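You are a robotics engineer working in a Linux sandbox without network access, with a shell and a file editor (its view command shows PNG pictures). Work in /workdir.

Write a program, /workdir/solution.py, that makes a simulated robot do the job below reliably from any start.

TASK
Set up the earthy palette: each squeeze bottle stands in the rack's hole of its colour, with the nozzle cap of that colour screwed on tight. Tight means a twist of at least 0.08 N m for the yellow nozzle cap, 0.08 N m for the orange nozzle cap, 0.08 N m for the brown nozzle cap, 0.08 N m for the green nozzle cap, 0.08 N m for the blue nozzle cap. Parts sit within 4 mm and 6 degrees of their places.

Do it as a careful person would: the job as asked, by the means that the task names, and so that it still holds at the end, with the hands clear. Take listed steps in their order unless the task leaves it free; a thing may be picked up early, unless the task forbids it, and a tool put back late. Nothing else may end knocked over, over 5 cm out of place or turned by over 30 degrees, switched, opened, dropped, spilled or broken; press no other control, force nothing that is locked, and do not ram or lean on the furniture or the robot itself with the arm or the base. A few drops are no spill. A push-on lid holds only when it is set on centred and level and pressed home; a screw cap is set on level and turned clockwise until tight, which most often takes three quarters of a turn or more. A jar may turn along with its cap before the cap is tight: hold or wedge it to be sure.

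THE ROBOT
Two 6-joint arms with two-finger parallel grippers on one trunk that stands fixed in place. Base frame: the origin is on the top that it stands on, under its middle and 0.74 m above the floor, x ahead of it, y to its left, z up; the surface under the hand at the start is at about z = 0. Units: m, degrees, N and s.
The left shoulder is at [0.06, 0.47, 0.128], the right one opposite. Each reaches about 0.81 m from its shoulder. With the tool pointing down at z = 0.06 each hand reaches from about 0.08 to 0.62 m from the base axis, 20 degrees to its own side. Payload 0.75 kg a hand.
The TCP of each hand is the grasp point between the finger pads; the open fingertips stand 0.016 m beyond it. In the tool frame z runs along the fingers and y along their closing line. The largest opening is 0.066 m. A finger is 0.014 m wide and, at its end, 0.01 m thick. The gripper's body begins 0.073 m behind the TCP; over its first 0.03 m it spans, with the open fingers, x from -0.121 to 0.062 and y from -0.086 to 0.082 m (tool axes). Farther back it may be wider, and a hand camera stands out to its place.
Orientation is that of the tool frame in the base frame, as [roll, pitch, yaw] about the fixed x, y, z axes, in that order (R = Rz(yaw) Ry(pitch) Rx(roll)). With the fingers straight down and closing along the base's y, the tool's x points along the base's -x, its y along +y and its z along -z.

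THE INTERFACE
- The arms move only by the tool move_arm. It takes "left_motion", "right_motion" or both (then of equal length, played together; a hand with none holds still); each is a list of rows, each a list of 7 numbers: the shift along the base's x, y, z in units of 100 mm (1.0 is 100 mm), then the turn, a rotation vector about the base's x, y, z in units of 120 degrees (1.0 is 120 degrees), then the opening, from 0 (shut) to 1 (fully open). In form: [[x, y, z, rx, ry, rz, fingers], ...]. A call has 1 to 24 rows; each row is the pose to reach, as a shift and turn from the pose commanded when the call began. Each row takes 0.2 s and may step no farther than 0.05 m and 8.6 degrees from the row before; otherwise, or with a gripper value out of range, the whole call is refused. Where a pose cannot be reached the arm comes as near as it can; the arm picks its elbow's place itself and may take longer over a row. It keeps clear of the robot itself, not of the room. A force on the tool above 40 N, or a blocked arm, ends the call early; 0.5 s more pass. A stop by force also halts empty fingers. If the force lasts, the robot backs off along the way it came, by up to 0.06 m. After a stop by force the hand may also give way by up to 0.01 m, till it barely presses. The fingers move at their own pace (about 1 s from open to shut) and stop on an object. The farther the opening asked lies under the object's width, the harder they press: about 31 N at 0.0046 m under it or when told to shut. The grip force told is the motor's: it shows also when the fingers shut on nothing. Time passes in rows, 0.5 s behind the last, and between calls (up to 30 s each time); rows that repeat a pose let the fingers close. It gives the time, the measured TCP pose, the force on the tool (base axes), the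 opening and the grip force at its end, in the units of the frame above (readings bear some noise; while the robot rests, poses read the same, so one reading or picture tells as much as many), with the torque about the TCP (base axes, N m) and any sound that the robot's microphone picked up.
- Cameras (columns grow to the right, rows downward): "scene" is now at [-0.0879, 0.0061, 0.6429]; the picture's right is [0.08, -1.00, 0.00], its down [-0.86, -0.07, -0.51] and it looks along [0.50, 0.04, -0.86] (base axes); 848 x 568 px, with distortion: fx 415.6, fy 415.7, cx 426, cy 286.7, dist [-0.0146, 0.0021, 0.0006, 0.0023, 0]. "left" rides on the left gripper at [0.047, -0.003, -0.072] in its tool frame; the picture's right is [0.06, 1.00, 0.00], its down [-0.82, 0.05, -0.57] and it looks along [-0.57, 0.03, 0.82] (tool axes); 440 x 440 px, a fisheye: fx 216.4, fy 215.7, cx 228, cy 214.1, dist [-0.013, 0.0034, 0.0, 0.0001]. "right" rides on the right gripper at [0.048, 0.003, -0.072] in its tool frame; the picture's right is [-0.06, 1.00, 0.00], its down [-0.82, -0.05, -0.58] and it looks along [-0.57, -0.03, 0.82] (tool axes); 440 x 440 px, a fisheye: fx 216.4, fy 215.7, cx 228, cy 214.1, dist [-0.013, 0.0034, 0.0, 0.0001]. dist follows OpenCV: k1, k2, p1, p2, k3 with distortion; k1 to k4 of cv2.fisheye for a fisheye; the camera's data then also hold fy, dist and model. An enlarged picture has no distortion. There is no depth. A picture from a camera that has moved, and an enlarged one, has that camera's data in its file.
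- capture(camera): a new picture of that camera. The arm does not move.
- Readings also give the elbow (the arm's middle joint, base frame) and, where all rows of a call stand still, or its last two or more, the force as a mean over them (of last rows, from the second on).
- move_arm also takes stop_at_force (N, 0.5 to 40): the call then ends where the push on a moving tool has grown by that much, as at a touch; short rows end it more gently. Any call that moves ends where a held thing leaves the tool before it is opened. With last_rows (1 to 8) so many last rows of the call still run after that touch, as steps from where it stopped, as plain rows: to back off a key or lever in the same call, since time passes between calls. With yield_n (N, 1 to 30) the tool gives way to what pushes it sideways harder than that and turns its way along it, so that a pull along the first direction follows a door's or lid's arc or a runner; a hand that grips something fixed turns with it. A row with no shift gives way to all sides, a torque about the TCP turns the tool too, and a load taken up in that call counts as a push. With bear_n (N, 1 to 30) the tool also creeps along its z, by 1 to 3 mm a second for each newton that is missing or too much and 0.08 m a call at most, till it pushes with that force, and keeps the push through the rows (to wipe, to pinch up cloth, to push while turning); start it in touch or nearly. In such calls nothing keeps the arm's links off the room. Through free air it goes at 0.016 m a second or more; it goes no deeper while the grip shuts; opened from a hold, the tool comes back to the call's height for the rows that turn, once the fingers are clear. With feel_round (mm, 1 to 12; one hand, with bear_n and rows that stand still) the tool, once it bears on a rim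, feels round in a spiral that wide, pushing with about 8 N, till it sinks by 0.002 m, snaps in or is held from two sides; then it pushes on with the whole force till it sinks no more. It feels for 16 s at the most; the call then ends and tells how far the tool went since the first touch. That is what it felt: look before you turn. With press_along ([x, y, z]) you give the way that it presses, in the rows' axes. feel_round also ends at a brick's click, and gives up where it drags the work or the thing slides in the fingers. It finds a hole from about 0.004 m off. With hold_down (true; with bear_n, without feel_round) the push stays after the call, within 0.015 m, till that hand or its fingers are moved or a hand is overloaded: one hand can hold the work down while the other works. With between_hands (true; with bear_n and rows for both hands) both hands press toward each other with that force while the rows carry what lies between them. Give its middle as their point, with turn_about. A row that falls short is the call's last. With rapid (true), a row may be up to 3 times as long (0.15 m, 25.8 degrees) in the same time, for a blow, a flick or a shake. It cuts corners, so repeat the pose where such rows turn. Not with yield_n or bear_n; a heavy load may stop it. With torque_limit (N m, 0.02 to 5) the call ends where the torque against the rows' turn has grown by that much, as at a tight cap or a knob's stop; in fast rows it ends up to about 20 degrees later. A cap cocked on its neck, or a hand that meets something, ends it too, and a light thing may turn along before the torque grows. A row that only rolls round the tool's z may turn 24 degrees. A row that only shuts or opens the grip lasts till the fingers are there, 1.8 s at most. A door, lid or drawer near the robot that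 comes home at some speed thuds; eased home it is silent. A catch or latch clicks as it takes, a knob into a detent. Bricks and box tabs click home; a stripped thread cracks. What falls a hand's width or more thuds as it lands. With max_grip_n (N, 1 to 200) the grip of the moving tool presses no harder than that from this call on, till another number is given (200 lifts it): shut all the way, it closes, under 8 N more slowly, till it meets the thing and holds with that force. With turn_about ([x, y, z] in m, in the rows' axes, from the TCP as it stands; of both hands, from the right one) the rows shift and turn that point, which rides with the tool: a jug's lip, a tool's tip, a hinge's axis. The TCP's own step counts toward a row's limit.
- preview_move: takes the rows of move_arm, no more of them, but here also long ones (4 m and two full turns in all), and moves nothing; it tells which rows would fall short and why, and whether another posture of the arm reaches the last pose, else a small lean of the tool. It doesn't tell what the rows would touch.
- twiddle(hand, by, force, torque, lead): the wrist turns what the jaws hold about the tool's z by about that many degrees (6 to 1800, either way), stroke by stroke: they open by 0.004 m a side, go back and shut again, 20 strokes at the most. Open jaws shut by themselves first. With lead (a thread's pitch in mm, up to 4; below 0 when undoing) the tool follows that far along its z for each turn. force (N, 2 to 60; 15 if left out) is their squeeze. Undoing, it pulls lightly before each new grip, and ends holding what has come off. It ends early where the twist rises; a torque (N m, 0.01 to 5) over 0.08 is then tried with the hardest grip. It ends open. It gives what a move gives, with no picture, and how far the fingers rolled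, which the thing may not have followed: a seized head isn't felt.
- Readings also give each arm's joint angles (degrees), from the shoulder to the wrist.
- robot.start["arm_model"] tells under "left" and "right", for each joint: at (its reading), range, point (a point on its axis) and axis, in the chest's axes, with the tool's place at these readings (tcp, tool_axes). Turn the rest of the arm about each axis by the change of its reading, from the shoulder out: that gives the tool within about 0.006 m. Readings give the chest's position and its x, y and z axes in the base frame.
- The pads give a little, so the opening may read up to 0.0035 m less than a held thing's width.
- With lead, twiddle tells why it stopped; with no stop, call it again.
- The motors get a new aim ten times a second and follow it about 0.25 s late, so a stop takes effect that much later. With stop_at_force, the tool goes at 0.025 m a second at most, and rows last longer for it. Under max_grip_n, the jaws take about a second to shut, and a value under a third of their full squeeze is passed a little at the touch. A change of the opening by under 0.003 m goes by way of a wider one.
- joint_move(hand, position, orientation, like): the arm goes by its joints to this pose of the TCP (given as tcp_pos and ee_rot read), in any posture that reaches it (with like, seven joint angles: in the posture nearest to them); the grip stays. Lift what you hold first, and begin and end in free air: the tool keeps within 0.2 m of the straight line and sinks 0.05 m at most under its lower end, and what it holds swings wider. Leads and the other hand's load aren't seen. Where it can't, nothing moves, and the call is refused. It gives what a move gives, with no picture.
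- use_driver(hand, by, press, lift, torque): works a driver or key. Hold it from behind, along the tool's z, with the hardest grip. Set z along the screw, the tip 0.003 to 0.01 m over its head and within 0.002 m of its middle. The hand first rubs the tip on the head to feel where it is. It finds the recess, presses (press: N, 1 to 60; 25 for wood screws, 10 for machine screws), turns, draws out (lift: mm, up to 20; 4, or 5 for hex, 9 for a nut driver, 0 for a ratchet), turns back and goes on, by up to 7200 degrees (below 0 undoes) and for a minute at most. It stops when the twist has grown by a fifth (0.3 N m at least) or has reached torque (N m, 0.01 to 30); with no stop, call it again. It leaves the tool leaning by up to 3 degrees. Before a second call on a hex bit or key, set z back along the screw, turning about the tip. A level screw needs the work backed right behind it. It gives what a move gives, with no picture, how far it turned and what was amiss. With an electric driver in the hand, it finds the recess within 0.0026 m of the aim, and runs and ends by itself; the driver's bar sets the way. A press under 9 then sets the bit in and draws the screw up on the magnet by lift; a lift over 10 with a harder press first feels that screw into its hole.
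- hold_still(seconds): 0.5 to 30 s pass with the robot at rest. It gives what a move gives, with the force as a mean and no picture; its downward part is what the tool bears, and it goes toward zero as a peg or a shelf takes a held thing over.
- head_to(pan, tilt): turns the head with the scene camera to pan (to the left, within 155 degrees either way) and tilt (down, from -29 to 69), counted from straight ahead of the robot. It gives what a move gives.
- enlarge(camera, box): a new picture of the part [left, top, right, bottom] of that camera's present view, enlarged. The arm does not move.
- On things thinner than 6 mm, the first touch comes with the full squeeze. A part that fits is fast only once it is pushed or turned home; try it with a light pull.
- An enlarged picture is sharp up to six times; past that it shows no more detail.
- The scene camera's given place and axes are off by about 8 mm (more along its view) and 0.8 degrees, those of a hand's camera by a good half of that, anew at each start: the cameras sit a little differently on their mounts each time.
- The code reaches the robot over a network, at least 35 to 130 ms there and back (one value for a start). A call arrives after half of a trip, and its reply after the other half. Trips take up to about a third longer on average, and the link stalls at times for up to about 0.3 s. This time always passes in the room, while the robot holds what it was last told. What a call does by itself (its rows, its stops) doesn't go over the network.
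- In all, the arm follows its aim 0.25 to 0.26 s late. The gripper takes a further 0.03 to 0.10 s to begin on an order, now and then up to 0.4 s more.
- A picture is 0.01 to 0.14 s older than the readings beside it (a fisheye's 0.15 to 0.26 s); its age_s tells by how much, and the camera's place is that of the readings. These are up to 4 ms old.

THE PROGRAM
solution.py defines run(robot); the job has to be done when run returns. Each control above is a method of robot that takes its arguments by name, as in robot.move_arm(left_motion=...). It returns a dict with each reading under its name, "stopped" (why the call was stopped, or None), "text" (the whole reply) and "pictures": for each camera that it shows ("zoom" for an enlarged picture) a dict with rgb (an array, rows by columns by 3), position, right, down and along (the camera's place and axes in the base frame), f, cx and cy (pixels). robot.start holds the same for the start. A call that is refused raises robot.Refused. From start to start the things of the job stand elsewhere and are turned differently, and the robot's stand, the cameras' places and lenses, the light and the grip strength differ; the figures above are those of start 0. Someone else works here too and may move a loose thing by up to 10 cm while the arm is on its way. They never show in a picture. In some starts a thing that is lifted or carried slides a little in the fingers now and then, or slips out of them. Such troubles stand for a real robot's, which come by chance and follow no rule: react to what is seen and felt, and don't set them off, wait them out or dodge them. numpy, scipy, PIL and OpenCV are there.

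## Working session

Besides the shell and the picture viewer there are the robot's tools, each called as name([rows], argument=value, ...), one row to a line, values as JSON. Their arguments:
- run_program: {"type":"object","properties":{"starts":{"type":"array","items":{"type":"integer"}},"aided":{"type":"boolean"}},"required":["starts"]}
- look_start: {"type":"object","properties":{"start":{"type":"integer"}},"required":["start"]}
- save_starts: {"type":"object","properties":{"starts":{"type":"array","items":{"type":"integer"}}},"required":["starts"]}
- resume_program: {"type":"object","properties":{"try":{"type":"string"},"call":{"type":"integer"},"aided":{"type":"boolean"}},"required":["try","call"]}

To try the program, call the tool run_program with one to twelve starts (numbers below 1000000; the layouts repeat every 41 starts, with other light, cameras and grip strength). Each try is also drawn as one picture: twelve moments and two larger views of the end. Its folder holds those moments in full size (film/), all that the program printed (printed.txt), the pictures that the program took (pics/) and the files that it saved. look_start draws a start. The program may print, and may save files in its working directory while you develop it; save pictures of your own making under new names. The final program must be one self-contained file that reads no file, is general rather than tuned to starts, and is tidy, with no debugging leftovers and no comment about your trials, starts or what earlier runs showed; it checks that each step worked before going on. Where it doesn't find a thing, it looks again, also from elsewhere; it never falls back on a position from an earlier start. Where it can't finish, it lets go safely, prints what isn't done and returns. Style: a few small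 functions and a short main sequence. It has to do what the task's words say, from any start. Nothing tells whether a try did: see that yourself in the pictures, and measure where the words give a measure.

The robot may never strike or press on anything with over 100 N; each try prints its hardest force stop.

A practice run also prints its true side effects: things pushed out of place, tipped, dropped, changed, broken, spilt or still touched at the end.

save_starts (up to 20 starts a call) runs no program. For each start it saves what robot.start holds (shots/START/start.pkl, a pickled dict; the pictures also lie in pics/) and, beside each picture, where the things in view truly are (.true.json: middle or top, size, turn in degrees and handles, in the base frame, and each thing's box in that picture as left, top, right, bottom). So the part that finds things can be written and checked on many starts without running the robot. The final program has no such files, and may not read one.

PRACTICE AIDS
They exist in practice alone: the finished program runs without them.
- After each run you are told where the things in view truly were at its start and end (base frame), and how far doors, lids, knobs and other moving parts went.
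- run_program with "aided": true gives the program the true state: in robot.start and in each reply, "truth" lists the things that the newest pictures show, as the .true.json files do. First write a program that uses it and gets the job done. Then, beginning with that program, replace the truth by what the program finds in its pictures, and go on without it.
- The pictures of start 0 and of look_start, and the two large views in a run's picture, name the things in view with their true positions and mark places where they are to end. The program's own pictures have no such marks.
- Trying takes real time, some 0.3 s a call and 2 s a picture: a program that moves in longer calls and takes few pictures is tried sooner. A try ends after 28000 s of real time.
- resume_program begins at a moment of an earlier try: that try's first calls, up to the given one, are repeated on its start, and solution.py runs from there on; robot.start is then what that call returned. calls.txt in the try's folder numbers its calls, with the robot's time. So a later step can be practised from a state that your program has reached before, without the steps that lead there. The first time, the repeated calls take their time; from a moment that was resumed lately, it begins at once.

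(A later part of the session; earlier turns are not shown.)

```bash
cd /workdir/dev; cat p1.py p2.py p3.py
```

```text
"""Set up the earthy palette: every bottle into its hole, then every cap screwed on tight.

Lengths are in metres, angles in degrees. A pose is a 4x4 matrix in the base frame; most
functions take stacks of them. A bottle's or cap's pose has its origin at the foot, z along the axis.
"""
import time
from collections import namedtuple
from functools import cached_property

import cv2
import numpy as np
from numpy.linalg import inv, norm
from scipy.optimize import least_squares, linear_sum_assignment
from scipy.spatial.distance import cdist
from scipy.spatial.transform import Rotation

X, Y, Z = range(3)
UP = np.array([0.0, 0.0, 1.0])

COLOURS = ("yellow", "orange", "brown", "green", "blue")

# profile: corners as (height, radius); bore: the rim of the opening; painted: how many corners bear the colour;
# pinch: the height at which it is held; rests: the leans at which it stays put.
Shape = namedtuple("Shape", "name profile bore painted radius length pinch rests")
BOTTLE = Shape("bottle", ((0, 0.0175), (0.0025, 0.0198), (0.0733, 0.0198), (0.0871, 0.0102), (0.1026, 0.0102)),
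               (0.1026, 0.0083), 4, 0.02, 0.102, 0.056, (0, 90))
CAP = Shape("cap", ((0, 0.0142), (0.0157, 0.0142), (0.0167, 0.013), (0.0167, 0.0071), (0.0459, 0.0015)),
            (0, 0.011), 5, 0.014, 0.046, 0.012, (0, 90, 113))
Thing = namedtuple("Thing", "colour shape")

BOARD = np.array([0.74, 0.31, 0.014])
RACK = np.array([0.33, 0.082, 0.034])
LEAFLET, LEAFLET_LEAN = np.array([0.42, 0.3]), 28
HOLES_X, HOLE_Y, HOLE_RADIUS, HOLE_DEPTH, LABEL_Y = 0.064 * np.arange(-2, 3), 0.007, 0.0207, 0.026, -0.029


class Setback(Exception):
    """A step did not work out; the scene has to be looked at anew."""


# ---------------------------------------------------------------- geometry

def shift(x=0.0, y=0.0, z=0.0):
    offset = np.stack(np.broadcast_arrays(x, y, z), -1)
    pose = np.zeros(offset.shape[:-1] + (4, 4)) + np.eye(4)
    pose[..., :3, 3] = offset
    return pose


def turn(axis, angle):
    i, j, angle = (axis + 1) % 3, (axis + 2) % 3, np.radians(angle)
    pose = np.zeros(angle.shape + (4, 4)) + np.eye(4)
    pose[..., i, i] = pose[..., j, j] = np.cos(angle)
    pose[..., j, i], pose[..., i, j] = np.sin(angle), -np.sin(angle)
    return pose


def nudge(step):
    """The pose made of a shift and a rotation vector."""
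    pose = shift(*step[:3])
    pose[:3, :3] = Rotation.from_rotvec(step[3:], degrees=True).as_matrix()
    return pose


def step_between(start, end):
    """Shift and rotation vector, in base axes, that lead from one pose to another."""
    rotation = Rotation.from_matrix(end[..., :3, :3] @ start[..., :3, :3].swapaxes(-1, -2))
    return np.concatenate([place(end) - place(start), rotation.as_rotvec(degrees=True)], -1)


def place(pose):
    return pose[..., :3, 3]


def carry(pose, points):
    return points @ pose[..., :3, :3].swapaxes(-1, -2) + pose[..., None, :3, 3]


def unit(vectors):
    return vectors / (norm(vectors, axis=-1, keepdims=True) + 1e-12)


def heading(vector):
    return np.degrees(np.arctan2(vector[..., 1], vector[..., 0]))


def tilt_of(pose):
    return np.degrees(np.arccos(np.clip(pose[..., 2, 2], -1, 1)))


def lean_of(pose, yaw):
    """How far a pose's z axis leans towards a heading."""
    axis = (turn(Z, -yaw) @ pose)[..., :3, 2]
    return np.degrees(np.arctan2(axis[..., 0], axis[..., 2]))


def grid(*ranges):
    """Every combination of the values, as one flat array for each range."""
    return [values.ravel() for values in np.meshgrid(*ranges, indexing="ij")]


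# ---------------------------------------------------------------- kinematics

SIDES = {"left": 1, "right": -1}
UPPER_ARM, FOREARM, HAND, PINCH, REACH = np.array([0.06, 0.0, 0.3]), 0.3, 0.1997, 0.008, 0.602
# Joints: waist, shoulder, elbow, forearm roll, wrist pitch, wrist twist.
LIMITS = np.array([[-130, -70, 24, -140, 15, -168], [130, 65, 170, 140, 120, 168]])
FRICTION = np.array([0.13, 1.0, 0.42, 0.16, 0.22, 0.17])  # how far each joint trails its command


def shoulder_of(side):
    return np.array([0.06, 0.47 * SIDES[side], 0.128])


def links(side, joints):
    """Poses of the upper arm, the forearm and the tool."""
    waist, shoulder, elbow, roll, pitch, twist = np.moveaxis(joints, -1, 0)
    upper = shift(*shoulder_of(side)) @ turn(Z, waist) @ turn(Y, shoulder)
    fore = upper @ shift(*UPPER_ARM) @ turn(Y, elbow - 90)
    wrist = fore @ shift(FOREARM) @ turn(X, roll) @ turn(Y, pitch) @ turn(X, twist)
    return upper, fore, wrist @ turn(Y, 90) @ shift(z=HAND)


def tool_at(side, joints):
    return links(side, joints)[2]


def joints_for(side, tool):
    """Joint angles for a tool pose; NaN where it is out of reach."""
    wrist = place(tool @ shift(z=-HAND)) - shoulder_of(side)
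    reach, upper, kink = norm(wrist, axis=-1), norm(UPPER_ARM), np.arctan2(UPPER_ARM[0], UPPER_ARM[2])
    with np.errstate(invalid="ignore"):
        opening = np.arccos((upper ** 2 + reach ** 2 - FOREARM ** 2) / (2 * upper * reach))
        shoulder = np.degrees(np.arccos(wrist[..., 2] / reach) - opening - kink)
        elbow = np.degrees(np.arccos((reach ** 2 - upper ** 2 - FOREARM ** 2) / (2 * upper * FOREARM)) + kink)
        rest = turn(Y, 90 - shoulder - elbow) @ turn(Z, -heading(wrist)) @ tool @ turn(Y, -90)
        hand = np.degrees([np.arctan2(rest[..., 1, 0], -rest[..., 2, 0]), np.arccos(rest[..., 0, 0]),
                           np.arctan2(rest[..., 0, 1], rest[..., 0, 2])])
    return np.stack([heading(wrist), shoulder, elbow, *hand], -1)


def allowed(joints):
    return ((joints >= LIMITS[0]) & (joints <= LIMITS[1])).all(-1)


def within_reach(side, tool):
    """The pose drawn level towards the shoulder, if need be, until the arm reaches it."""
    wrist = place(tool @ shift(z=-HAND)) - shoulder_of(side)
    excess = norm(wrist[..., :2], axis=-1) - np.sqrt(np.maximum(REACH ** 2 - wrist[..., 2] ** 2, 0))
    return shift(*np.moveaxis(-unit(wrist[..., :2]), -1, 0) * np.maximum(excess, 0)) @ tool


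def hand_pose(point, yaw, tilt=0.0):
    """The tool pinching at a point with its closing line level, leaning about that line."""
    return shift(*np.moveaxis(point, -1, 0)) @ turn(Z, yaw) @ turn(Y, np.add(tilt, 180)) @ shift(z=-PINCH)


def hand_balls(width):
    """The hand as balls (x, y, z, radius) in the tool frame."""
    balls = [(-0.088, 0, -0.113, 0.038), (-0.05, 0, -0.125, 0.025), (0.05, 0, -0.081, 0.018),
             (0, 0, -0.145, 0.04), (0, 0, -0.2, 0.045)]
    balls += [(x, y, -0.092, 0.026) for x in (-0.018, 0.012) for y in np.linspace(-0.064, 0.064, 5)]
    for z, half, radius in ((14, 7, 2), (9, 9, 3), (2, 12, 4.5), (-8, 15, 7), (-22, 20, 10), (-40, 26, 13), (-58, 30, 14)):
        balls += [(x * (half - radius) / 1000, y * (width / 2 + radius / 1000), z / 1000, radius / 1000)
                  for x in (-1, 1) for y in (-1, 1)]
    return np.array(balls)


def thing_balls(shape):
    heights = np.arange(0.7 * shape.radius, shape.length, 0.009)
    return np.c_[np.outer(heights, UP), np.interp(heights, *np.transpose(shape.profile))]


def moved_balls(pose, balls):
    centres = carry(pose, balls[:, :3])
    return np.concatenate([centres, np.broadcast_to(balls[:, 3:], centres.shape[:-1] + (1,))], -1)


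FINGERS = slice(15, None)
UPPER_BALLS = np.array([(0, 0, z, 0.04) for z in (0.18, 0.24, 0.3)] + [(*UPPER_ARM, 0.06)])
FORE_BALLS = np.array([(x, 0, 0, 0.05) for x in np.arange(0.05, FOREARM, 0.05)])


def arm_balls(side, joints, hand):
    return np.concatenate([moved_balls(*pair) for pair in zip(links(side, joints), (UPPER_BALLS, FORE_BALLS, hand))], -2)


# ---------------------------------------------------------------- pictures and edges

# Log ratios (red to green, green to blue), against grey: the five COLOURS, then grey things and wood.
TINTS = (((0.19, 0.7), (0.22, 1.0), (0.27, 1.4)), ((0.52, 0.5), (0.62, 0.75), (0.72, 1.15)),
         ((0.22, 0.08), (0.33, 0.22), (0.38, 0.42)), ((-0.2, 0.4), (-0.42, 0.62)), ((-0.12, -0.3), (-0.33, -0.52)),
         ((0, 0), (0.05, 0.1)), ((0.13, 0.28), (0.17, 0.4)))
GREY, WOOD = 5, 6


class View:
    """A picture together with the pose and lens of its camera."""

    def __init__(self, picture, grey=(1, 1, 1)):
        self.rgb, self.grey = np.asarray(picture["rgb"], np.float32), np.float32(grey)
        self.tones = np.log(self.rgb + 10)
        self.pose = shift(*picture["position"])
        self.pose[:3, :3] = Rotation.from_matrix(np.array([picture[k] for k in ("right", "down", "along")]).T).as_matrix()
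        self.focal = np.array([picture["f"], picture.get("fy", picture["f"])])
        self.centre = np.array([picture["cx"], picture["cy"]])
        self.size = np.array(self.rgb.shape[1::-1])
        self.fisheye, self.lens = picture.get("model") == "fisheye", picture.get("dist", np.zeros(4))
        self.given, self.reading, self.blockers = self.pose, None, np.zeros((0, 4))

    def project(self, points, pose=None):
        local = carry(inv(self.pose if pose is None else pose), points)
        flat = local[..., :2] / np.maximum(local[..., 2:], 1e-3)
        square = (flat ** 2).sum(-1, keepdims=True)
        if self.fisheye:
            angle = np.arctan(np.sqrt(square))
            flat = unit(flat) * angle * np.polyval([*self.lens[::-1], 1], angle ** 2)
        else:
            skew = np.array([self.lens[3], self.lens[2]])
            flat = flat * (np.polyval([self.lens[1], self.lens[0], 1], square) + 2 * (flat @ skew)[..., None]) + square * skew
        return flat * self.focal + self.centre

    @cached_property
    def paints(self):
        """For each pixel, the index in TINTS of the nearest colour."""
        tones = np.log(cv2.GaussianBlur(self.rgb, None, 0.6) * self.grey.mean() / self.grey + 6)
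        warm, sallow = tones[..., 0] - tones[..., 1], tones[..., 1] - tones[..., 2]
        gaps = [np.min([4 * (warm - u) ** 2 + (sallow - v) ** 2 for u, v in tints], 0) for tints in TINTS]
        return np.argmin(gaps, 0).astype(np.uint8)

    def shows(self, index):
        return (self.paints == index).astype(np.float32)

    def erase(self, points):
        """Take no notice of the colours within the hull of some points."""
        cv2.fillConvexPoly(self.paints, cv2.convexHull(np.int32(self.project(points).round())), len(TINTS))

    def sees(self, points):
        """Whether points lie in the picture and behind none of the blocking balls."""
        pixels, rays, balls = self.project(points), points - place(self.pose), self.blockers[:, :3] - place(self.pose)
        along = np.clip(unit(rays) @ balls.T, 0, norm(rays, axis=1)[:, None])
        hidden = norm(along[..., None] * unit(rays)[:, None] - balls, axis=-1) < self.blockers[:, 3] + 0.003
        lit = not self.fisheye or norm(pixels - self.centre, axis=1) < 0.48 * self.size[0]
        return ((pixels > 4) & (pixels < self.size - 5)).all(1) & ~hidden.any(1) & lit


def sample(image, pixels):
    """Image values at a 2-D array of pixel positions."""
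    return cv2.remap(image, pixels.astype(np.float32), None, cv2.INTER_LINEAR, borderMode=cv2.BORDER_REPLICATE)


def find_edges(view, image, outline, reach):
    """The strongest edge across each outline point: its pixel, its normal and whether there is one."""
    pixels = view.project(outline[:, :3])
    along = unit(view.project(outline[:, :3] + 1e-4 * outline[:, 3:]) - pixels)
    across, steps = along[:, ::-1] * [1, -1], np.arange(-reach - 1.5, reach + 1.6, 0.5)
    lines = pixels[:, None] + steps[:, None] * across[:, None]
    profile = sum(sample(image, lines + side * along[:, None]) for side in (-1, 0, 1)) / 3
    slope, steps = norm(profile[:, 4:] - profile[:, :-4], axis=-1), steps[2:-2]
    best = np.clip((slope * np.exp(-0.5 * (steps / reach) ** 2)).argmax(1), 1, len(steps) - 2)
    before, peak, after = (slope[np.arange(len(best)), best + k] for k in (-1, 0, 1))
    offset = steps[best] + 0.5 * np.clip((before - after) / (2 * (before - 2 * peak + after) - 1e-6), -1, 1)
    return pixels + offset[:, None] * across, across, (peak > 0.08) & (peak >= before) & (peak >= after)


Fit = namedtuple("Fit", "pose share weight")


def moved_outline(pose, outline):
    return np.c_[carry(pose, outline[:, :3]), outline[:, 3:] @ pose[:3, :3].T]


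def fit_outline(view, outline, pose, spread, reaches, axes=None, image=None):
    """Move a pose until its outline lies on the picture's edges, searching ever fewer pixels to each side.

    The outline holds points and tangents in the thing's own frame, or is a function of the eye's place that gives them.
    spread is how far the pose may be off, along and about the axes. The fit's share is the part of the outline
    that is matched; its weight is the inverse of the doubt that is left.
    """
    axes = pose if axes is None else axes
    start, step = inv(axes) @ pose, np.zeros(6)
    for reach in reaches:
        shown = outline(place(inv(pose) @ view.pose)) if callable(outline) else outline
        shown = shown[view.sees(carry(pose, shown[:, :3]))]
        if len(shown) < 20:
            return Fit(pose, 0.0, np.zeros((6, 6)))
        pixels, normals, found = find_edges(view, view.tones if image is None else image, moved_outline(pose, shown), reach)

        def misses(trial):
            return ((view.project(carry(axes @ nudge(trial * spread) @ start, shown[:, :3])) - pixels) * normals).sum(1)[found]

        scale = max(reach / 4, 0.5)
        result = least_squares(lambda trial: np.r_[np.arcsinh(3 * misses(trial) / scale) / 3, trial], step, max_nfev=15)
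        step, pose = result.x, axes @ nudge(result.x * spread) @ start
    return Fit(pose, (np.abs(misses(step)) < reach / 2).sum() / len(shown), np.linalg.qr(result.jac)[1] / spread)


def rectangle(width, depth, x=0.0, y=0.0, pitch=0.008):
    """Points and tangents round a rectangle."""
    rows = [(x + t, y + side * depth / 2, 0, 1, 0, 0) for side in (-1, 1) for t in np.arange(pitch / 2, width, pitch) - width / 2]
    rows += [(x + side * width / 2, y + t, 0, 0, 1, 0) for side in (-1, 1) for t in np.arange(pitch / 2, depth, pitch) - depth / 2]
    return np.array(rows)


def circle(radius, x=0.0, y=0.0, z=0.0, count=24):
    angle = np.arange(count) * 2 * np.pi / count
    cos, sin = np.cos(angle), np.sin(angle)
    return np.c_[x + radius * cos, y + radius * sin, z + 0 * cos, -sin, cos, 0 * cos]


RACK_OUTLINE = np.vstack([rectangle(*RACK[:2])] + [circle(HOLE_RADIUS, x, HOLE_Y) for x in HOLES_X]
                         + [rectangle(0.046, 0.018, x, LABEL_Y, 0.006) for x in HOLES_X])
BOARD_OUTLINE = rectangle(*BOARD[:2], pitch=0.01)
LEAFLET_OUTLINE = rectangle(*LEAFLET, y=LEAFLET[1] / 2)


def flatten(view, image, plane, half, cell):
    """The image as it lies on a plane, in a square about the plane's origin."""
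    ticks = cell * np.arange(-round(half / cell), round(half / cell) + 1)
    x, y = np.meshgrid(ticks, ticks)
    return sample(image, view.project(carry(plane, np.stack([x, y, 0 * x], -1))))


def search_plane(view, outline, plane, reach, yaws, cell=0.003):
    """The pose within a plane at which a flat outline lies best along the picture's edges."""
    half = round(norm(outline[:, :2], axis=1).max() / cell) + 1
    flat = cv2.GaussianBlur(flatten(view, view.tones, plane, reach + half * cell, cell), None, 0.7)
    down, right = np.gradient(flat, axis=(0, 1))
    doubled = ((right + 1j * down) ** 2).sum(-1) / ((right ** 2 + down ** 2).sum(-1) + 0.004)
    field = cv2.GaussianBlur(np.dstack([doubled.real, doubled.imag]).astype(np.float32), None, 0.8)
    results = []
    for yaw in yaws:
        spots = np.round(carry(turn(Z, yaw), outline[:, :3]) / cell).astype(int) + half
        angles = 2 * np.radians(heading(outline[:, 3:]) + yaw + 90)
        template = np.zeros((2 * half + 1, 2 * half + 1, 2), np.float32)
        template[spots[:, 1], spots[:, 0]] = np.c_[np.cos(angles), np.sin(angles)]
        scores = cv2.matchTemplate(field, template, cv2.TM_CCORR)
        _, score, _, spot = cv2.minMaxLoc(scores)
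        results.append((score, yaw, *((np.array(spot) - len(scores) // 2) * cell)))
    _, yaw, x, y = max(results)
    return plane @ shift(x, y) @ turn(Z, yaw)


FREE = np.array([0.02, 0.02, 0.02, 4, 4, 4])
FLAT = np.array([0.02, 0.02, 1e-5, 1e-3, 1e-3, 4])


# ---------------------------------------------------------------- bottles and caps in pictures

def round_outline(shape, eye):
    """The rims and flanks of a bottle or cap that show as edges from a point of view."""
    heights, radii = np.transpose([(0, 0), *shape.profile, (shape.profile[-1][0], 0)])
    rise, flare = np.diff(heights), np.diff(radii)
    rows = [circle(shape.bore[1], z=shape.bore[0], count=40)] if abs(eye[2] - shape.bore[0]) > 0.4 * norm(eye[:2]) else []
    for corner in range(1, len(radii) - 1):
        rim = circle(radii[corner], z=heights[corner], count=int(4000 * radii[corner]))
        below, above = (rise[face] * (unit(rim[:, :2]) @ eye[:2] - radii[face]) > flare[face] * (eye[2] - heights[face])
                        for face in (corner - 1, corner))
        rows.append(rim[(below != above) | (below & (corner == shape.painted < len(shape.profile)))])
    for face in np.flatnonzero(rise):
        cos = (radii[face] + flare[face] / rise[face] * (eye[2] - heights[face])) / norm(eye[:2])
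        for angle in np.radians(heading(eye)) + np.arccos(cos) * np.array([-1, 1]) if abs(cos) < 1 else ():
            start = np.array([radii[face] * np.cos(angle), radii[face] * np.sin(angle), heights[face]])
            line = np.array([flare[face] * np.cos(angle), flare[face] * np.sin(angle), rise[face]])
            parts = np.linspace(0, 1, int(norm(np.cross(line, unit(eye - start))) / 0.0015) + 2)[1:-1, None]
            rows.append(np.c_[start + parts * line, unit(line) + 0 * parts])
    rows = np.vstack(rows)
    rays = rows[:, None, :3] + np.arange(0.002, 0.1, 0.002)[:, None] * unit(eye - rows[:, None, :3])
    inside = norm(rays[..., :2], axis=-1) < np.interp(rays[..., 2], heights[1:-1], radii[1:-1], 0, 0) - 0.0002
    return rows[~inside.any(1)]


def resting(shape, point, yaw, lean):
    """The pose of a thing that leans towards a heading and touches the level of a point with its middle above it."""
    heights, radii = np.transpose(shape.profile)
    angle = np.radians(lean)[..., None]
    height = (radii * np.abs(np.sin(angle)) - (heights - shape.length / 2) * np.cos(angle)).max(-1)
    return shift(*np.moveaxis(point, -1, 0)) @ shift(z=height) @ turn(Z, yaw) @ turn(Y, lean) @ shift(z=-shape.length / 2)


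def middle_of(shape, pose):
    return place(pose @ shift(z=shape.length / 2))


def evidence_for(view, colour):
    """For each pixel: positive for the colour, negative for the background, zero for what may stand in front."""
    return view.shows(COLOURS.index(colour)) - 0.6 * (view.shows(GREY) + view.shows(WOOD))


def match_colour(view, thing, poses, reach, cell=0.001):
    """Slide the painted silhouette of each pose across the line of sight to where it covers most of the colour.

    Gives, best first, (area covered, share of the silhouette, pose moved there).
    """
    middle = middle_of(thing.shape, poses[0])
    ray = place(view.pose) - middle
    plane = shift(*middle) @ turn(Z, heading(ray)) @ turn(Y, np.degrees(np.arccos(unit(ray)[2])))
    rims = np.array([circle(radius, z=height)[:, :3] for height, radius in thing.shape.profile])
    rims = carry((inv(plane) @ poses)[:, None], rims)
    rims = rims[..., :2] / np.maximum(1 - rims[..., 2:] / norm(ray), 0.3) / cell
    half = int(np.abs(rims).max()) + 2
    flat, results = flatten(view, evidence_for(view, thing.colour), plane, reach + half * cell, cell), []
    for pose, rings in zip(poses, np.int32((rims + half) * 16)):
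        mask = np.zeros((2 * half + 1, 2 * half + 1), np.float32)
        for corner in range(1, len(rings)):
            cv2.fillConvexPoly(mask, cv2.convexHull(np.vstack(rings[corner - 1:corner + 1])), int(corner < thing.shape.painted), shift=4)
        scores = cv2.matchTemplate(flat, mask, cv2.TM_CCORR)
        _, score, _, spot = cv2.minMaxLoc(scores)
        slide = plane[:3, :2] @ (np.array(spot) - len(scores) // 2) * cell
        results.append((score * cell ** 2, score / mask.sum(), shift(*slide) @ pose))
    return sorted(results, key=lambda result: -result[0])


def fit_thing(view, thing, pose, spread, axes=np.eye(4)):
    """Refine the pose of a bottle or cap on its edges; spread is given along and about the axes, at its middle."""
    middle = middle_of(thing.shape, pose)
    millimetre = view.focal[0] / norm(middle - place(view.pose)) / 1000
    paint = cv2.GaussianBlur(view.shows(COLOURS.index(thing.colour)), None, 0.8)
    axes = shift(*(middle - place(axes))) @ axes
    for image, reaches in ((np.dstack([view.tones, paint]), (3, 2)), (view.tones, (1.2, 0.8))):
        fit = fit_outline(view, lambda eye: round_outline(thing.shape, eye), pose, np.array(spread),
                          [max(reach * millimetre, 1.5) for reach in reaches], axes, image)
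        pose = fit.pose
    return fit


def slid_to_height(shape, pose, eye, height):
    """The pose moved along the line of sight until its middle is at a height."""
    ray = middle_of(shape, pose) - eye
    return shift(*(ray * ((height - eye[2]) / ray[2] - 1))) @ pose
```

```bash
cd /workdir/dev; cat p4.py p5.py p6.py
```

```text
# ---------------------------------------------------------------- cameras and arms

class Camera:
    """A camera whose true pose differs from the given one by errors that calibration finds."""

    def __init__(self, robot, name):
        self.robot, self.name, self.grey = robot, name, np.ones(3)
        self.errors = np.zeros(len(self.DOUBT))

    def develop(self, picture):
        view = View(picture, self.grey)
        view.pose = self.true_pose(view)
        return view

    def look(self):
        """A picture taken at rest."""
        time.sleep(0.3)
        self.view = self.develop(self.robot.capture(camera=self.name)["pictures"][self.name])
        return self.view

    def zoom(self, point, radius):
        """An enlarged picture of what lies round a point of the last one."""
        view = self.view
        half = view.size * np.clip(radius * view.focal[1] / norm(point - place(view.pose)) / view.size[1], 1 / 12, 0.4)
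        centre = np.clip(view.project(point[None])[0], half, view.size - half)
        box = np.r_[centre - half, centre + half].astype(int).tolist()
        return self.develop(self.robot.enlarge(camera=self.name, box=box)["pictures"]["zoom"])


class Head(Camera):
    DOUBT = np.array([0.008, 0.008, 0.012, 0.8, 0.8, 0.8])

    def __init__(self, robot):
        super().__init__(robot, "scene")
        robot.head_to(pan=0, tilt=60)

    def true_pose(self, view):
        pivot = shift(*place(view.given))
        return pivot @ nudge(self.errors) @ inv(pivot) @ view.given


ROW_LIMITS = np.array([0.05, 8.6])
WIDEST = 0.066
STIFFNESS = np.array([4.6, 4.0])  # of shoulder and elbow, N m for each degree


def parked(side):
    return joints_for(side, hand_pose(np.array([0.38, 0.42 * SIDES[side], 0.26]), -9 * SIDES[side]))


def spaced(points, lengths, steps):
    """Points along a polyline at the given distances from its start."""
    distances = np.r_[0, np.cumsum(lengths + 1e-9)]
    return np.stack([np.interp(steps, distances, column) for column in points.T], -1)


def filled(route, pitch):
    """A route of joint angles with steps of no more than a pitch."""
    lengths = np.abs(np.diff(route, axis=0)).max(1)
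    return spaced(route, lengths, np.linspace(0, lengths.sum(), int(lengths.sum() / pitch) + 8))


class Arm(Camera):
    """One arm with its camera: what is commanded, where it truly is, and what it holds."""

    DOUBT = np.repeat([2, 2, 0.004, 0.5], 3)  # the joints' zeros, then the camera's mount

    def __init__(self, robot, side):
        super().__init__(robot, side)
        self.side, self.opening, self.held, self.hold = side, WIDEST, None, None
        self.note(robot.start)
        self.lens = inv(self.tool) @ View(robot.start["pictures"][side]).pose
        self.anchor()

    def note(self, reply):
        tool = shift(*reply[self.side + "_tcp_pos"])
        tool[:3, :3] = Rotation.from_euler("xyz", reply[self.side + "_ee_rot"], degrees=True).as_matrix()
        self.reading, self.width = joints_for(self.side, tool), reply[self.side + "_grip_width"]
        self.twist = np.dot(reply[self.side + "_ft_torque"], -tool[:3, 2])

    @property
    def joints(self):
        return self.reading + self.errors[:6]

    @property
    def tool(self):
        return tool_at(self.side, self.joints)

    def develop(self, picture):
        view = View(picture, self.grey)
        view.reading, view.blockers = self.reading, moved_balls(self.tool, hand_balls(self.width)[FINGERS])
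        view.pose = self.true_pose(view)
        return view

    def true_pose(self, view):
        tool, read = tool_at(self.side, view.reading + self.errors[:6]), tool_at(self.side, view.reading)
        return tool @ nudge(self.errors[6:]) @ inv(read) @ view.given

    def anchor(self):
        """Command the parking pose absolutely, so that later relative commands are known exactly."""
        self.command = parked(self.side) - self.errors[:6]
        tool = tool_at(self.side, self.command)
        angles = Rotation.from_matrix(tool[:3, :3]).as_euler("xyz", degrees=True)
        self.note(self.robot.joint_move(hand=self.side, position=place(tool).tolist(), orientation=angles.tolist()))
        self.sag = self.command - self.reading

    def send(self, commands):
        """Play joint commands, one to a row."""
        for part in np.array_split(commands, -(-len(commands) // 24)):
            steps = step_between(tool_at(self.side, self.command), tool_at(self.side, part))
            rows = np.c_[steps * np.repeat([10, 1 / 120], 3), np.full(len(part), self.opening / WIDEST)]
            reply = self.robot.move_arm(**{self.side + "_motion": rows.tolist()})
            self.note(reply)
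            self.command = self.reading if reply["stopped"] else part[-1]
            if reply["stopped"]:
                raise Setback(f"the {self.side} arm was stopped: {reply['stopped']}")

    def follow(self, waypoints, speed, learning):
        """Move through true joint angles at a share of the top speed, leading each joint by its sag and friction.

        What is missed at the end is put down to sag by the share `learning`, which must be 0 in contact.
        """
        route = filled(np.vstack([self.joints, waypoints]), 0.5) - self.errors[:6]
        lag, commands = np.clip(self.command - self.reading - self.sag, -FRICTION, FRICTION), [self.command]
        for previous, joints in zip(route, route[1:]):
            lag = np.clip(lag + (joints - previous) / 0.15 * FRICTION, -FRICTION, FRICTION)
            commands.append(joints + self.sag + lag)
        self.glide(np.array(commands), speed)
        self.sag += learning * np.clip(route[-1] - self.reading, -1.5, 1.5)

    def glide(self, commands, speed):
        """Play a path of joint commands at an even pace, easing into its end."""
        tools = tool_at(self.side, commands)
        lengths = (norm(step_between(tools[:-1], tools[1:]).reshape(-1, 2, 3), axis=-1) / ROW_LIMITS).max(1)
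        paces = np.cumsum([1] * int(lengths.sum() / speed + 0.7) + [0.4])
        self.send(spaced(commands, lengths, lengths.sum() * paces / paces[-1]))

    def line(self, tool, speed=0.35, learning=0.5):
        """Move the tool straight to a pose, as far as the arm's reach lets it."""
        start = self.tool
        step = step_between(start, tool)
        tools = [shift(*place(start)) @ nudge(step * part) @ shift(*-place(start)) @ start for part in np.linspace(0.2, 1, 5)]
        route = joints_for(self.side, within_reach(self.side, np.array(tools)))
        if not np.all(np.abs(np.diff(np.vstack([self.joints, route]), axis=0)) < 40):
            raise Setback(f"the {self.side} arm cannot move straight to its goal")
        self.follow(route, speed, learning)

    def settle(self, tool, tolerance):
        """Move the tool to a pose in free air and correct it until it is within a tolerance."""
        for _ in range(3):
            self.line(tool)
            if norm(place(within_reach(self.side, tool)) - place(self.tool)) < tolerance:
                break

    def spin(self, angle):
        """Turn the wrist's twist joint alone."""
        self.send(self.command + np.outer(np.linspace(0, angle, int(abs(angle) / 22) + 2)[1:], np.eye(6)[5]))

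    def press(self, force):
        """Bear straight down on what the tool rests on, loading shoulder and elbow so that it does not push sideways."""
        _, fore, tool = links(self.side, self.joints)
        levers = norm((place(tool) - [shoulder_of(self.side), place(fore)])[:, :2], axis=1)
        command = self.reading + self.sag
        command[1:3] += force * levers / STIFFNESS + [FRICTION[1] * (force > 0), 0]
        self.glide(np.array([self.command, command]), 0.3)

    def grip(self, opening):
        self.opening = opening
        self.send(self.command[None])


# ---------------------------------------------------------------- the workplace

THINGS = [Thing(colour, shape) for shape in (BOTTLE, CAP) for colour in COLOURS]
SLEEVE, THREAD = 0.008, 0.006  # how far a cap slips over the neck, and how far it then screws down
MAST_BALLS = np.array([(0, 0, 0, 0.055)] + [(-0.2 * z, 0, z, 0.04) for z in np.arange(0.04, 0.6, 0.04)])
BASE_BALLS = np.array([(0, 0, -0.09, 0.08), (0, 0, -0.01, 0.065), (0, 0, -0.32, 0.22)])  # from the shoulder


def slab(top, size):
    """A box, as the pose of its middle and its half size, from the pose of its top face."""
    return top @ shift(z=-size[2] / 2), np.divide(size, 2)


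def corners(box):
    return carry(box[0], np.transpose(grid(*np.outer(box[1], (-1, 1)))))


def box_gap(box, points):
    """Distance of points from a box; negative inside."""
    beyond = np.abs(carry(inv(box[0]), points)) - box[1]
    return norm(np.maximum(beyond, 0), axis=-1) + np.minimum(beyond.max(-1), 0)


class Cell:
    """The robot and what it knows of its workplace."""

    def __init__(self, robot):
        self.head, self.arms = Head(robot), [Arm(robot, side) for side in SIDES]
        self.rack = self.board = self.leaflet = self.table = None  # the table as its least and greatest x and y
        self.loose, self.placed, self.tight = {}, set(), set()

    def goal(self, thing):
        height = 0 if thing.shape is BOTTLE else BOTTLE.length - SLEEVE - THREAD * (thing in self.tight)
        return self.rack @ shift(HOLES_X[COLOURS.index(thing.colour)], HOLE_Y, height - HOLE_DEPTH)

    def things(self):
        return self.loose | {thing: self.goal(thing) for thing in self.placed}

    def missing(self):
        return [thing for thing in THINGS if thing not in self.things() and all(arm.held != thing for arm in self.arms)]

    def forget(self, thing):
        self.loose.pop(thing, None)
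        self.placed.discard(thing)
        self.tight.discard(thing)

    def board_gap(self, points):
        """Distance from the board's edge as seen from above; negative over the board."""
        return box_gap((self.board, BOARD / 2 + UP), points)

    def floor_at(self, points):
        return BOARD[2] * (self.board_gap(points) < 0)

    def robot_balls(self, without=None):
        balls = [MAST_BALLS] + [moved_balls(shift(*shoulder_of(side)), BASE_BALLS) for side in SIDES]
        return np.vstack(balls + [arm_balls(arm.side, arm.joints, hand_balls(arm.width)) for arm in self.arms if arm is not without])

    def thing_balls(self, without=None):
        balls = [moved_balls(pose, thing_balls(thing.shape)) for thing, pose in self.things().items() if thing != without]
        return np.vstack(balls + [np.zeros((0, 4))])

    def boxes(self):
        """Table and board (lowered, as fingers must come close to them), rack, leaflet and walls."""
        (_, right), (back, _) = self.table
        boxes = [slab(shift(z=-0.008), (4, 4, 1)), slab(self.board @ shift(z=-0.008), BOARD), slab(self.rack, RACK),
                 slab(self.leaflet @ shift(y=LEAFLET[1] / 2, z=0.005), (*(LEAFLET + 0.02), 0.06)),
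                 slab(shift(back + 0.5, 0, 2), (1, 4, 4)), slab(shift(0, right - 0.5, 2), (4, 1, 4))]
        return boxes if self.things() else boxes + [slab(shift(0.4, 0, 0.13), (0.8, 1.2, 0.13))]


def find_rack(view, guess, reach, yaws, spread):
    """The best fit of the rack near a guess; its row of holes also matches when shifted by one."""
    start = search_plane(view, RACK_OUTLINE, guess, reach, yaws)
    fits = [fit_outline(view, RACK_OUTLINE, start @ shift(x), spread, (6, 4, 2, 1.5)) for x in HOLES_X[1:4]]
    return max(fits, key=lambda fit: fit.share)


def board_tone(view, board):
    """The colour in which a camera shows the grey board."""
    x, y = grid(*np.linspace(-0.47, 0.47, 40) * BOARD[:2, None])
    points = carry(board, np.c_[x, y, 0 * x])
    return np.median(sample(view.rgb, view.project(points[view.sees(points)])[None])[0], 0)


def find_furniture(cell):
    """Find the leaflet behind the board and the edges of the table."""
    view = cell.head.look()
    cell.head.grey = view.grey = board_tone(view, cell.board)
    plane = cell.board @ shift(y=BOARD[1] / 2 + 0.025, z=-BOARD[2]) @ turn(X, 90 - LEAFLET_LEAN)
    leaflet = search_plane(view, LEAFLET_OUTLINE, plane, 0.17, range(-2, 3))
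    ray = place(leaflet) - place(view.pose)
    cell.leaflet = shift(*(-ray * leaflet[2, 3] / ray[2])) @ leaflet
    ticks, wood = 0.005 * np.arange(-180, 181), flatten(view, view.shows(WOOD), np.eye(4), 0.9, 0.005)
    along, across = wood[np.abs(ticks) < 0.5].mean(0), wood[:, (ticks > 0.15) & (ticks < 0.55)].mean(1)
    back, right, left = (edge[(edge > start) & (share < 0.15)].min(initial=0.8) - 0.005
                         for edge, share, start in ((ticks, along, 0.55), (-ticks, across, 0.52), (ticks, across, 0.52)))
    cell.table = np.array([[-0.05, -right], [back, left]])


# ---------------------------------------------------------------- calibration

def levelled(pose, height):
    return shift(*place(pose)[:2], height) @ turn(Z, heading(pose[:3, 0]))


def adjust(cell, sightings):
    """Fit the errors of cameras and joints, and the rack's place, to all sightings of it; gives their misfits."""
    cameras, rack = [cell.head, *cell.arms], cell.rack
    doubts = [camera.DOUBT for camera in cameras] + [FLAT]

    def misses(values):
        *errors, step = np.split(values * np.concatenate(doubts), np.cumsum([len(doubt) for doubt in doubts[:-1]]))
        for camera, error in zip(cameras, errors):
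            camera.errors = error
        cell.rack = rack @ nudge(step)
        gaps = np.array([inv(fit.pose) @ view.pose @ inv(camera.true_pose(view)) @ cell.rack for camera, view, fit in sightings])
        gaps = np.array([fit.weight for _, _, fit in sightings]) @ step_between(np.eye(4), gaps)[..., None]
        return np.r_[gaps.ravel() / 3, values]

    start = np.concatenate([camera.errors / camera.DOUBT for camera in cameras] + [np.zeros(6)])
    return norm(misses(least_squares(misses, start, max_nfev=8).x)[:-len(start)].reshape(-1, 6), axis=1)


def viewpoints(cell, arm, count):
    """Postures from which the hand's camera looks down on the rack: the best first, then as unlike as can be."""
    x, y, z, yaw, tilt = grid(*np.linspace(-0.2, 0.2, 5) * [[1], [1]], (0.13, 0.18), np.arange(0, 360, 30), (-30, 0, 30))
    tools = hand_pose(place(cell.rack) + np.c_[x, y, z], yaw, tilt)
    seen, joints = carry(inv(tools @ arm.lens), corners(slab(cell.rack, RACK))), joints_for(arm.side, tools)
    merit = unit(seen)[..., 2].mean(1) + unit(place(tools @ arm.lens) - place(cell.rack))[:, 2] / 2
    usable = allowed(joints)
    usable[usable] = clearance(cell, arm, joints[usable], hand_balls(WIDEST)) > 0.015
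    joints = joints[usable][np.argsort(-merit[usable])[:50]]
    spots, chosen = joints * [1, 1, 1, 0.7, 0.7, 0.3], [0]
    while len(chosen) < count:
        chosen.append(cdist(spots, spots[chosen]).min(1).argmax())
    return joints[chosen]


def find_landmarks(view):
    """The board and the rack on it, in the overview."""
    board = search_plane(view, BOARD_OUTLINE, shift(0.3, 0, BOARD[2]) @ turn(Z, -90), 0.15, range(-8, 9))
    board = fit_outline(view, BOARD_OUTLINE, board, FREE, (10, 6, 4, 2, 1.5)).pose
    rack = find_rack(view, board @ shift(z=RACK[2]), 0.28, np.arange(0, 360, 2.5), FLAT)
    if rack.share < 0.4:
        raise Setback("the rack is not to be seen")
    return board, rack.pose


def calibrate(cell):
    """Learn how cameras and joints truly sit, from pictures of the rack and the board."""
    overview, sightings = cell.head.look(), []
    board, rack = find_landmarks(overview)
    outline = np.vstack([RACK_OUTLINE, moved_outline(inv(rack) @ board, BOARD_OUTLINE)])
    cell.rack = levelled(rack, BOARD[2] + RACK[2])

    def sight(camera, view, guess):
        fit = fit_outline(view, outline, guess, FREE, (10, 6, 4, 2, 1.5))
        sightings.append((camera, view, fit))
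        agrees = fit.share > 0.45 and adjust(cell, sightings).max() < 6
        if not agrees:
            sightings.pop()
            adjust(cell, sightings)
        cell.board = cell.rack @ inv(rack) @ board
        return agrees

    sight(cell.head, overview, rack)
    find_furniture(cell)
    for arm in cell.arms:
        tones = []
        for joints in viewpoints(cell, arm, 10):
            travel(cell, arm, joints)
            view = arm.look()
            if sight(arm, view, cell.rack if tones else find_rack(view, cell.rack, 0.05, range(-8, 9, 2), FREE).pose):
                tones.append(board_tone(view, cell.board))
            if len(tones) == 6:
                break
        park(cell, arm)
        if len(tones) < 4:
            raise Setback(f"the {arm.side} hand's pictures of the rack do not agree")
        arm.grey = np.median(tones, 0)
    find_furniture(cell)


# ---------------------------------------------------------------- finding the things

def erase_known(cell, view, without=None):
    """Blank out the colours of what is known to be there."""
    mast = np.vstack([circle(0.06)[:, :3], circle(0.04, -0.04, z=0.3)[:, :3]])
    for points in (corners(slab(cell.rack, RACK + 0.003)), carry(cell.leaflet, LEAFLET_OUTLINE[:, :3]), mast):
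        view.erase(points)
    for thing, pose in cell.things().items():
        if thing != without:
            view.erase(carry(pose, np.vstack([circle(radius + 0.003, z=height)[:, :3] for height, radius in thing.shape.profile])))


def grounded(cell, shape, pose, eye):
    """The pose moved along the line of sight until the thing rests on the board, or else on the table."""
    rise = middle_of(shape, resting(shape, np.zeros(3), 0, tilt_of(pose)))[2]
    on_board = slid_to_height(shape, pose, eye, BOARD[2] + rise)
    return on_board if cell.floor_at(middle_of(shape, on_board)) else slid_to_height(shape, pose, eye, rise)


def locate(cell, view, thing, point, reach):
    """The pose in which a loose thing rests near a point, or None if the picture does not show it there."""
    shape, eye = thing.shape, place(view.pose)
    erase_known(cell, view, thing)
    view.blockers = np.vstack([view.blockers, cell.thing_balls(thing)])
    yaws, leans = (np.r_[0, values] for values in grid(np.arange(0, 360, 15), shape.rests[1:]))
    poses = shift(*point) @ turn(Z, yaws) @ turn(Y, leans) @ shift(z=-shape.length / 2)
    matches = match_colour(view, thing, np.array([grounded(cell, shape, pose, eye) for pose in poses]), reach)
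    best = {round(tilt_of(pose)): rank for rank, (_, _, pose) in reversed(list(enumerate(matches)))}
    fits = [(fit_thing(view, thing, grounded(cell, shape, pose, eye), (0.004, 0.004, 0.002, 1.5, 1.5, 10)), cover)
            for _, cover, pose in (matches[rank] for rank in {0, 1, 2, *best.values()}) if cover > max(0.1, matches[0][1] - 0.2)]
    fit, _ = max(fits, key=lambda pair: pair[0].share + pair[1] / 2, default=(None, 0))
    if fit is None or fit.share < 0.42:
        return None
    lean = tilt_of(fit.pose) * (tilt_of(fit.pose) > 20)
    yaw = heading(fit.pose[:3, 2]) * (lean > 0)
    return shift(*middle_of(shape, fit.pose)) @ turn(Z, yaw) @ turn(Y, lean) @ shift(z=-shape.length / 2)


def still_there(view, thing, pose):
    """Whether a picture shows a thing's colour just where it is thought to be."""
    _, cover, match = match_colour(view, thing, pose[None], 0.015)[0]
    return cover > 0.2 and norm(place(match) - place(pose)) < 0.006


def patches(cell, view, thing):
    """Points over the table behind which a picture shows most of a thing's colour."""
    plane, window = shift(0.3, 0, 0.03), round(thing.shape.radius / 0.0015)
    flat = cv2.blur(flatten(view, view.shows(COLOURS.index(thing.colour)), plane, 0.75, 0.003), (window, window))
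    y, x = 0.003 * (np.indices(flat.shape) - len(flat) // 2)
    points = carry(plane, np.dstack([x, y, 0 * x]))
    flat *= ((points[..., :2] > cell.table[0]) & (points[..., :2] < cell.table[1])).all(-1)
    for _ in range(3):
        _, peak, _, spot = cv2.minMaxLoc(flat)
        if peak > 0.2:
            yield points[spot[::-1]]
        cv2.circle(flat, spot, 2 * window, 0, -1)


def search(cell, camera, thing):
    """Look for a loose thing in a camera's last picture."""
    erase_known(cell, camera.view, thing)
    for point in patches(cell, camera.view, thing):
        pose = locate(cell, camera.zoom(point, 0.09), thing, point, 0.5 * thing.shape.length)
        if pose is not None:
            cell.loose[thing] = pose
            return True
    return False


def shows_in_place(cell, view, thing):
    """Whether a picture shows a bottle in its hole or a cap on its bottle."""
    view.blockers = np.vstack([view.blockers, cell.thing_balls(thing)])
    fit = fit_thing(view, thing, cell.goal(thing), (0.002, 0.002, 0.002, 1, 1, 1))
    cover = match_colour(view, thing, fit.pose[None], 0.002)[0][1]
    return fit.share > 0.3 and cover > 0.2 and norm(place(fit.pose) - place(cell.goal(thing))) < 0.007


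def track_rack(cell, view):
    """Follow the rack if it has been shifted."""
    view.blockers = np.vstack([view.blockers, cell.thing_balls()])
    fit = fit_outline(view, RACK_OUTLINE, cell.rack, FLAT, (4, 2, 1.5))
    if fit.share < 0.5:
        fit = max(fit, find_rack(view, cell.rack, 0.13, np.arange(-45, 46, 2.5), FLAT), key=lambda one: one.share)
    if fit.share > 0.35:
        cell.rack = fit.pose


def survey(cell):
    """With the arms parked, check on every thing, and look for those that are not where they were."""
    view = cell.head.look()
    view.blockers = cell.robot_balls()
    track_rack(cell, view)
    covers = {}
    for thing, pose in cell.things().items():
        _, cover, match = match_colour(view, thing, pose[None], 0.015)[0]
        if cover < 0.25 or norm(place(match) - place(pose)) > 0.006:
            covers[thing] = cover
    for thing, cover in covers.items():
        if cover < -0.1 and view.sees(middle_of(thing.shape, cell.things()[thing])[None])[0]:
            cell.forget(thing)
    for thing in THINGS:
        if thing in cell.missing() or thing in covers and thing in cell.loose:
            search(cell, cell.head, thing)
    for thing in cell.missing():
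        if shows_in_place(cell, cell.head.zoom(place(cell.goal(thing)), 0.1), thing):
            cell.placed.add(thing)


def sweep(cell):
    """Look for missing things with the hands' cameras, from above the whole table."""
    for arm in cell.arms:
        for x, y, yaw in ((0.4, 0.32, 0), (0.4, 0.14, -45), (0.22, 0.14, -45), (0.22, 0.14, -150), (0.4, 0.32, 130)):
            joints = joints_for(arm.side, hand_pose(np.array([x, y * SIDES[arm.side], 0.24]), yaw * SIDES[arm.side]))
            if cell.missing() and allowed(joints) and clearance(cell, arm, joints[None], hand_balls(WIDEST))[0] > 0.02:
                travel(cell, arm, joints)
                arm.look()
                for thing in cell.missing():
                    search(cell, arm, thing)
        park(cell, arm)
```

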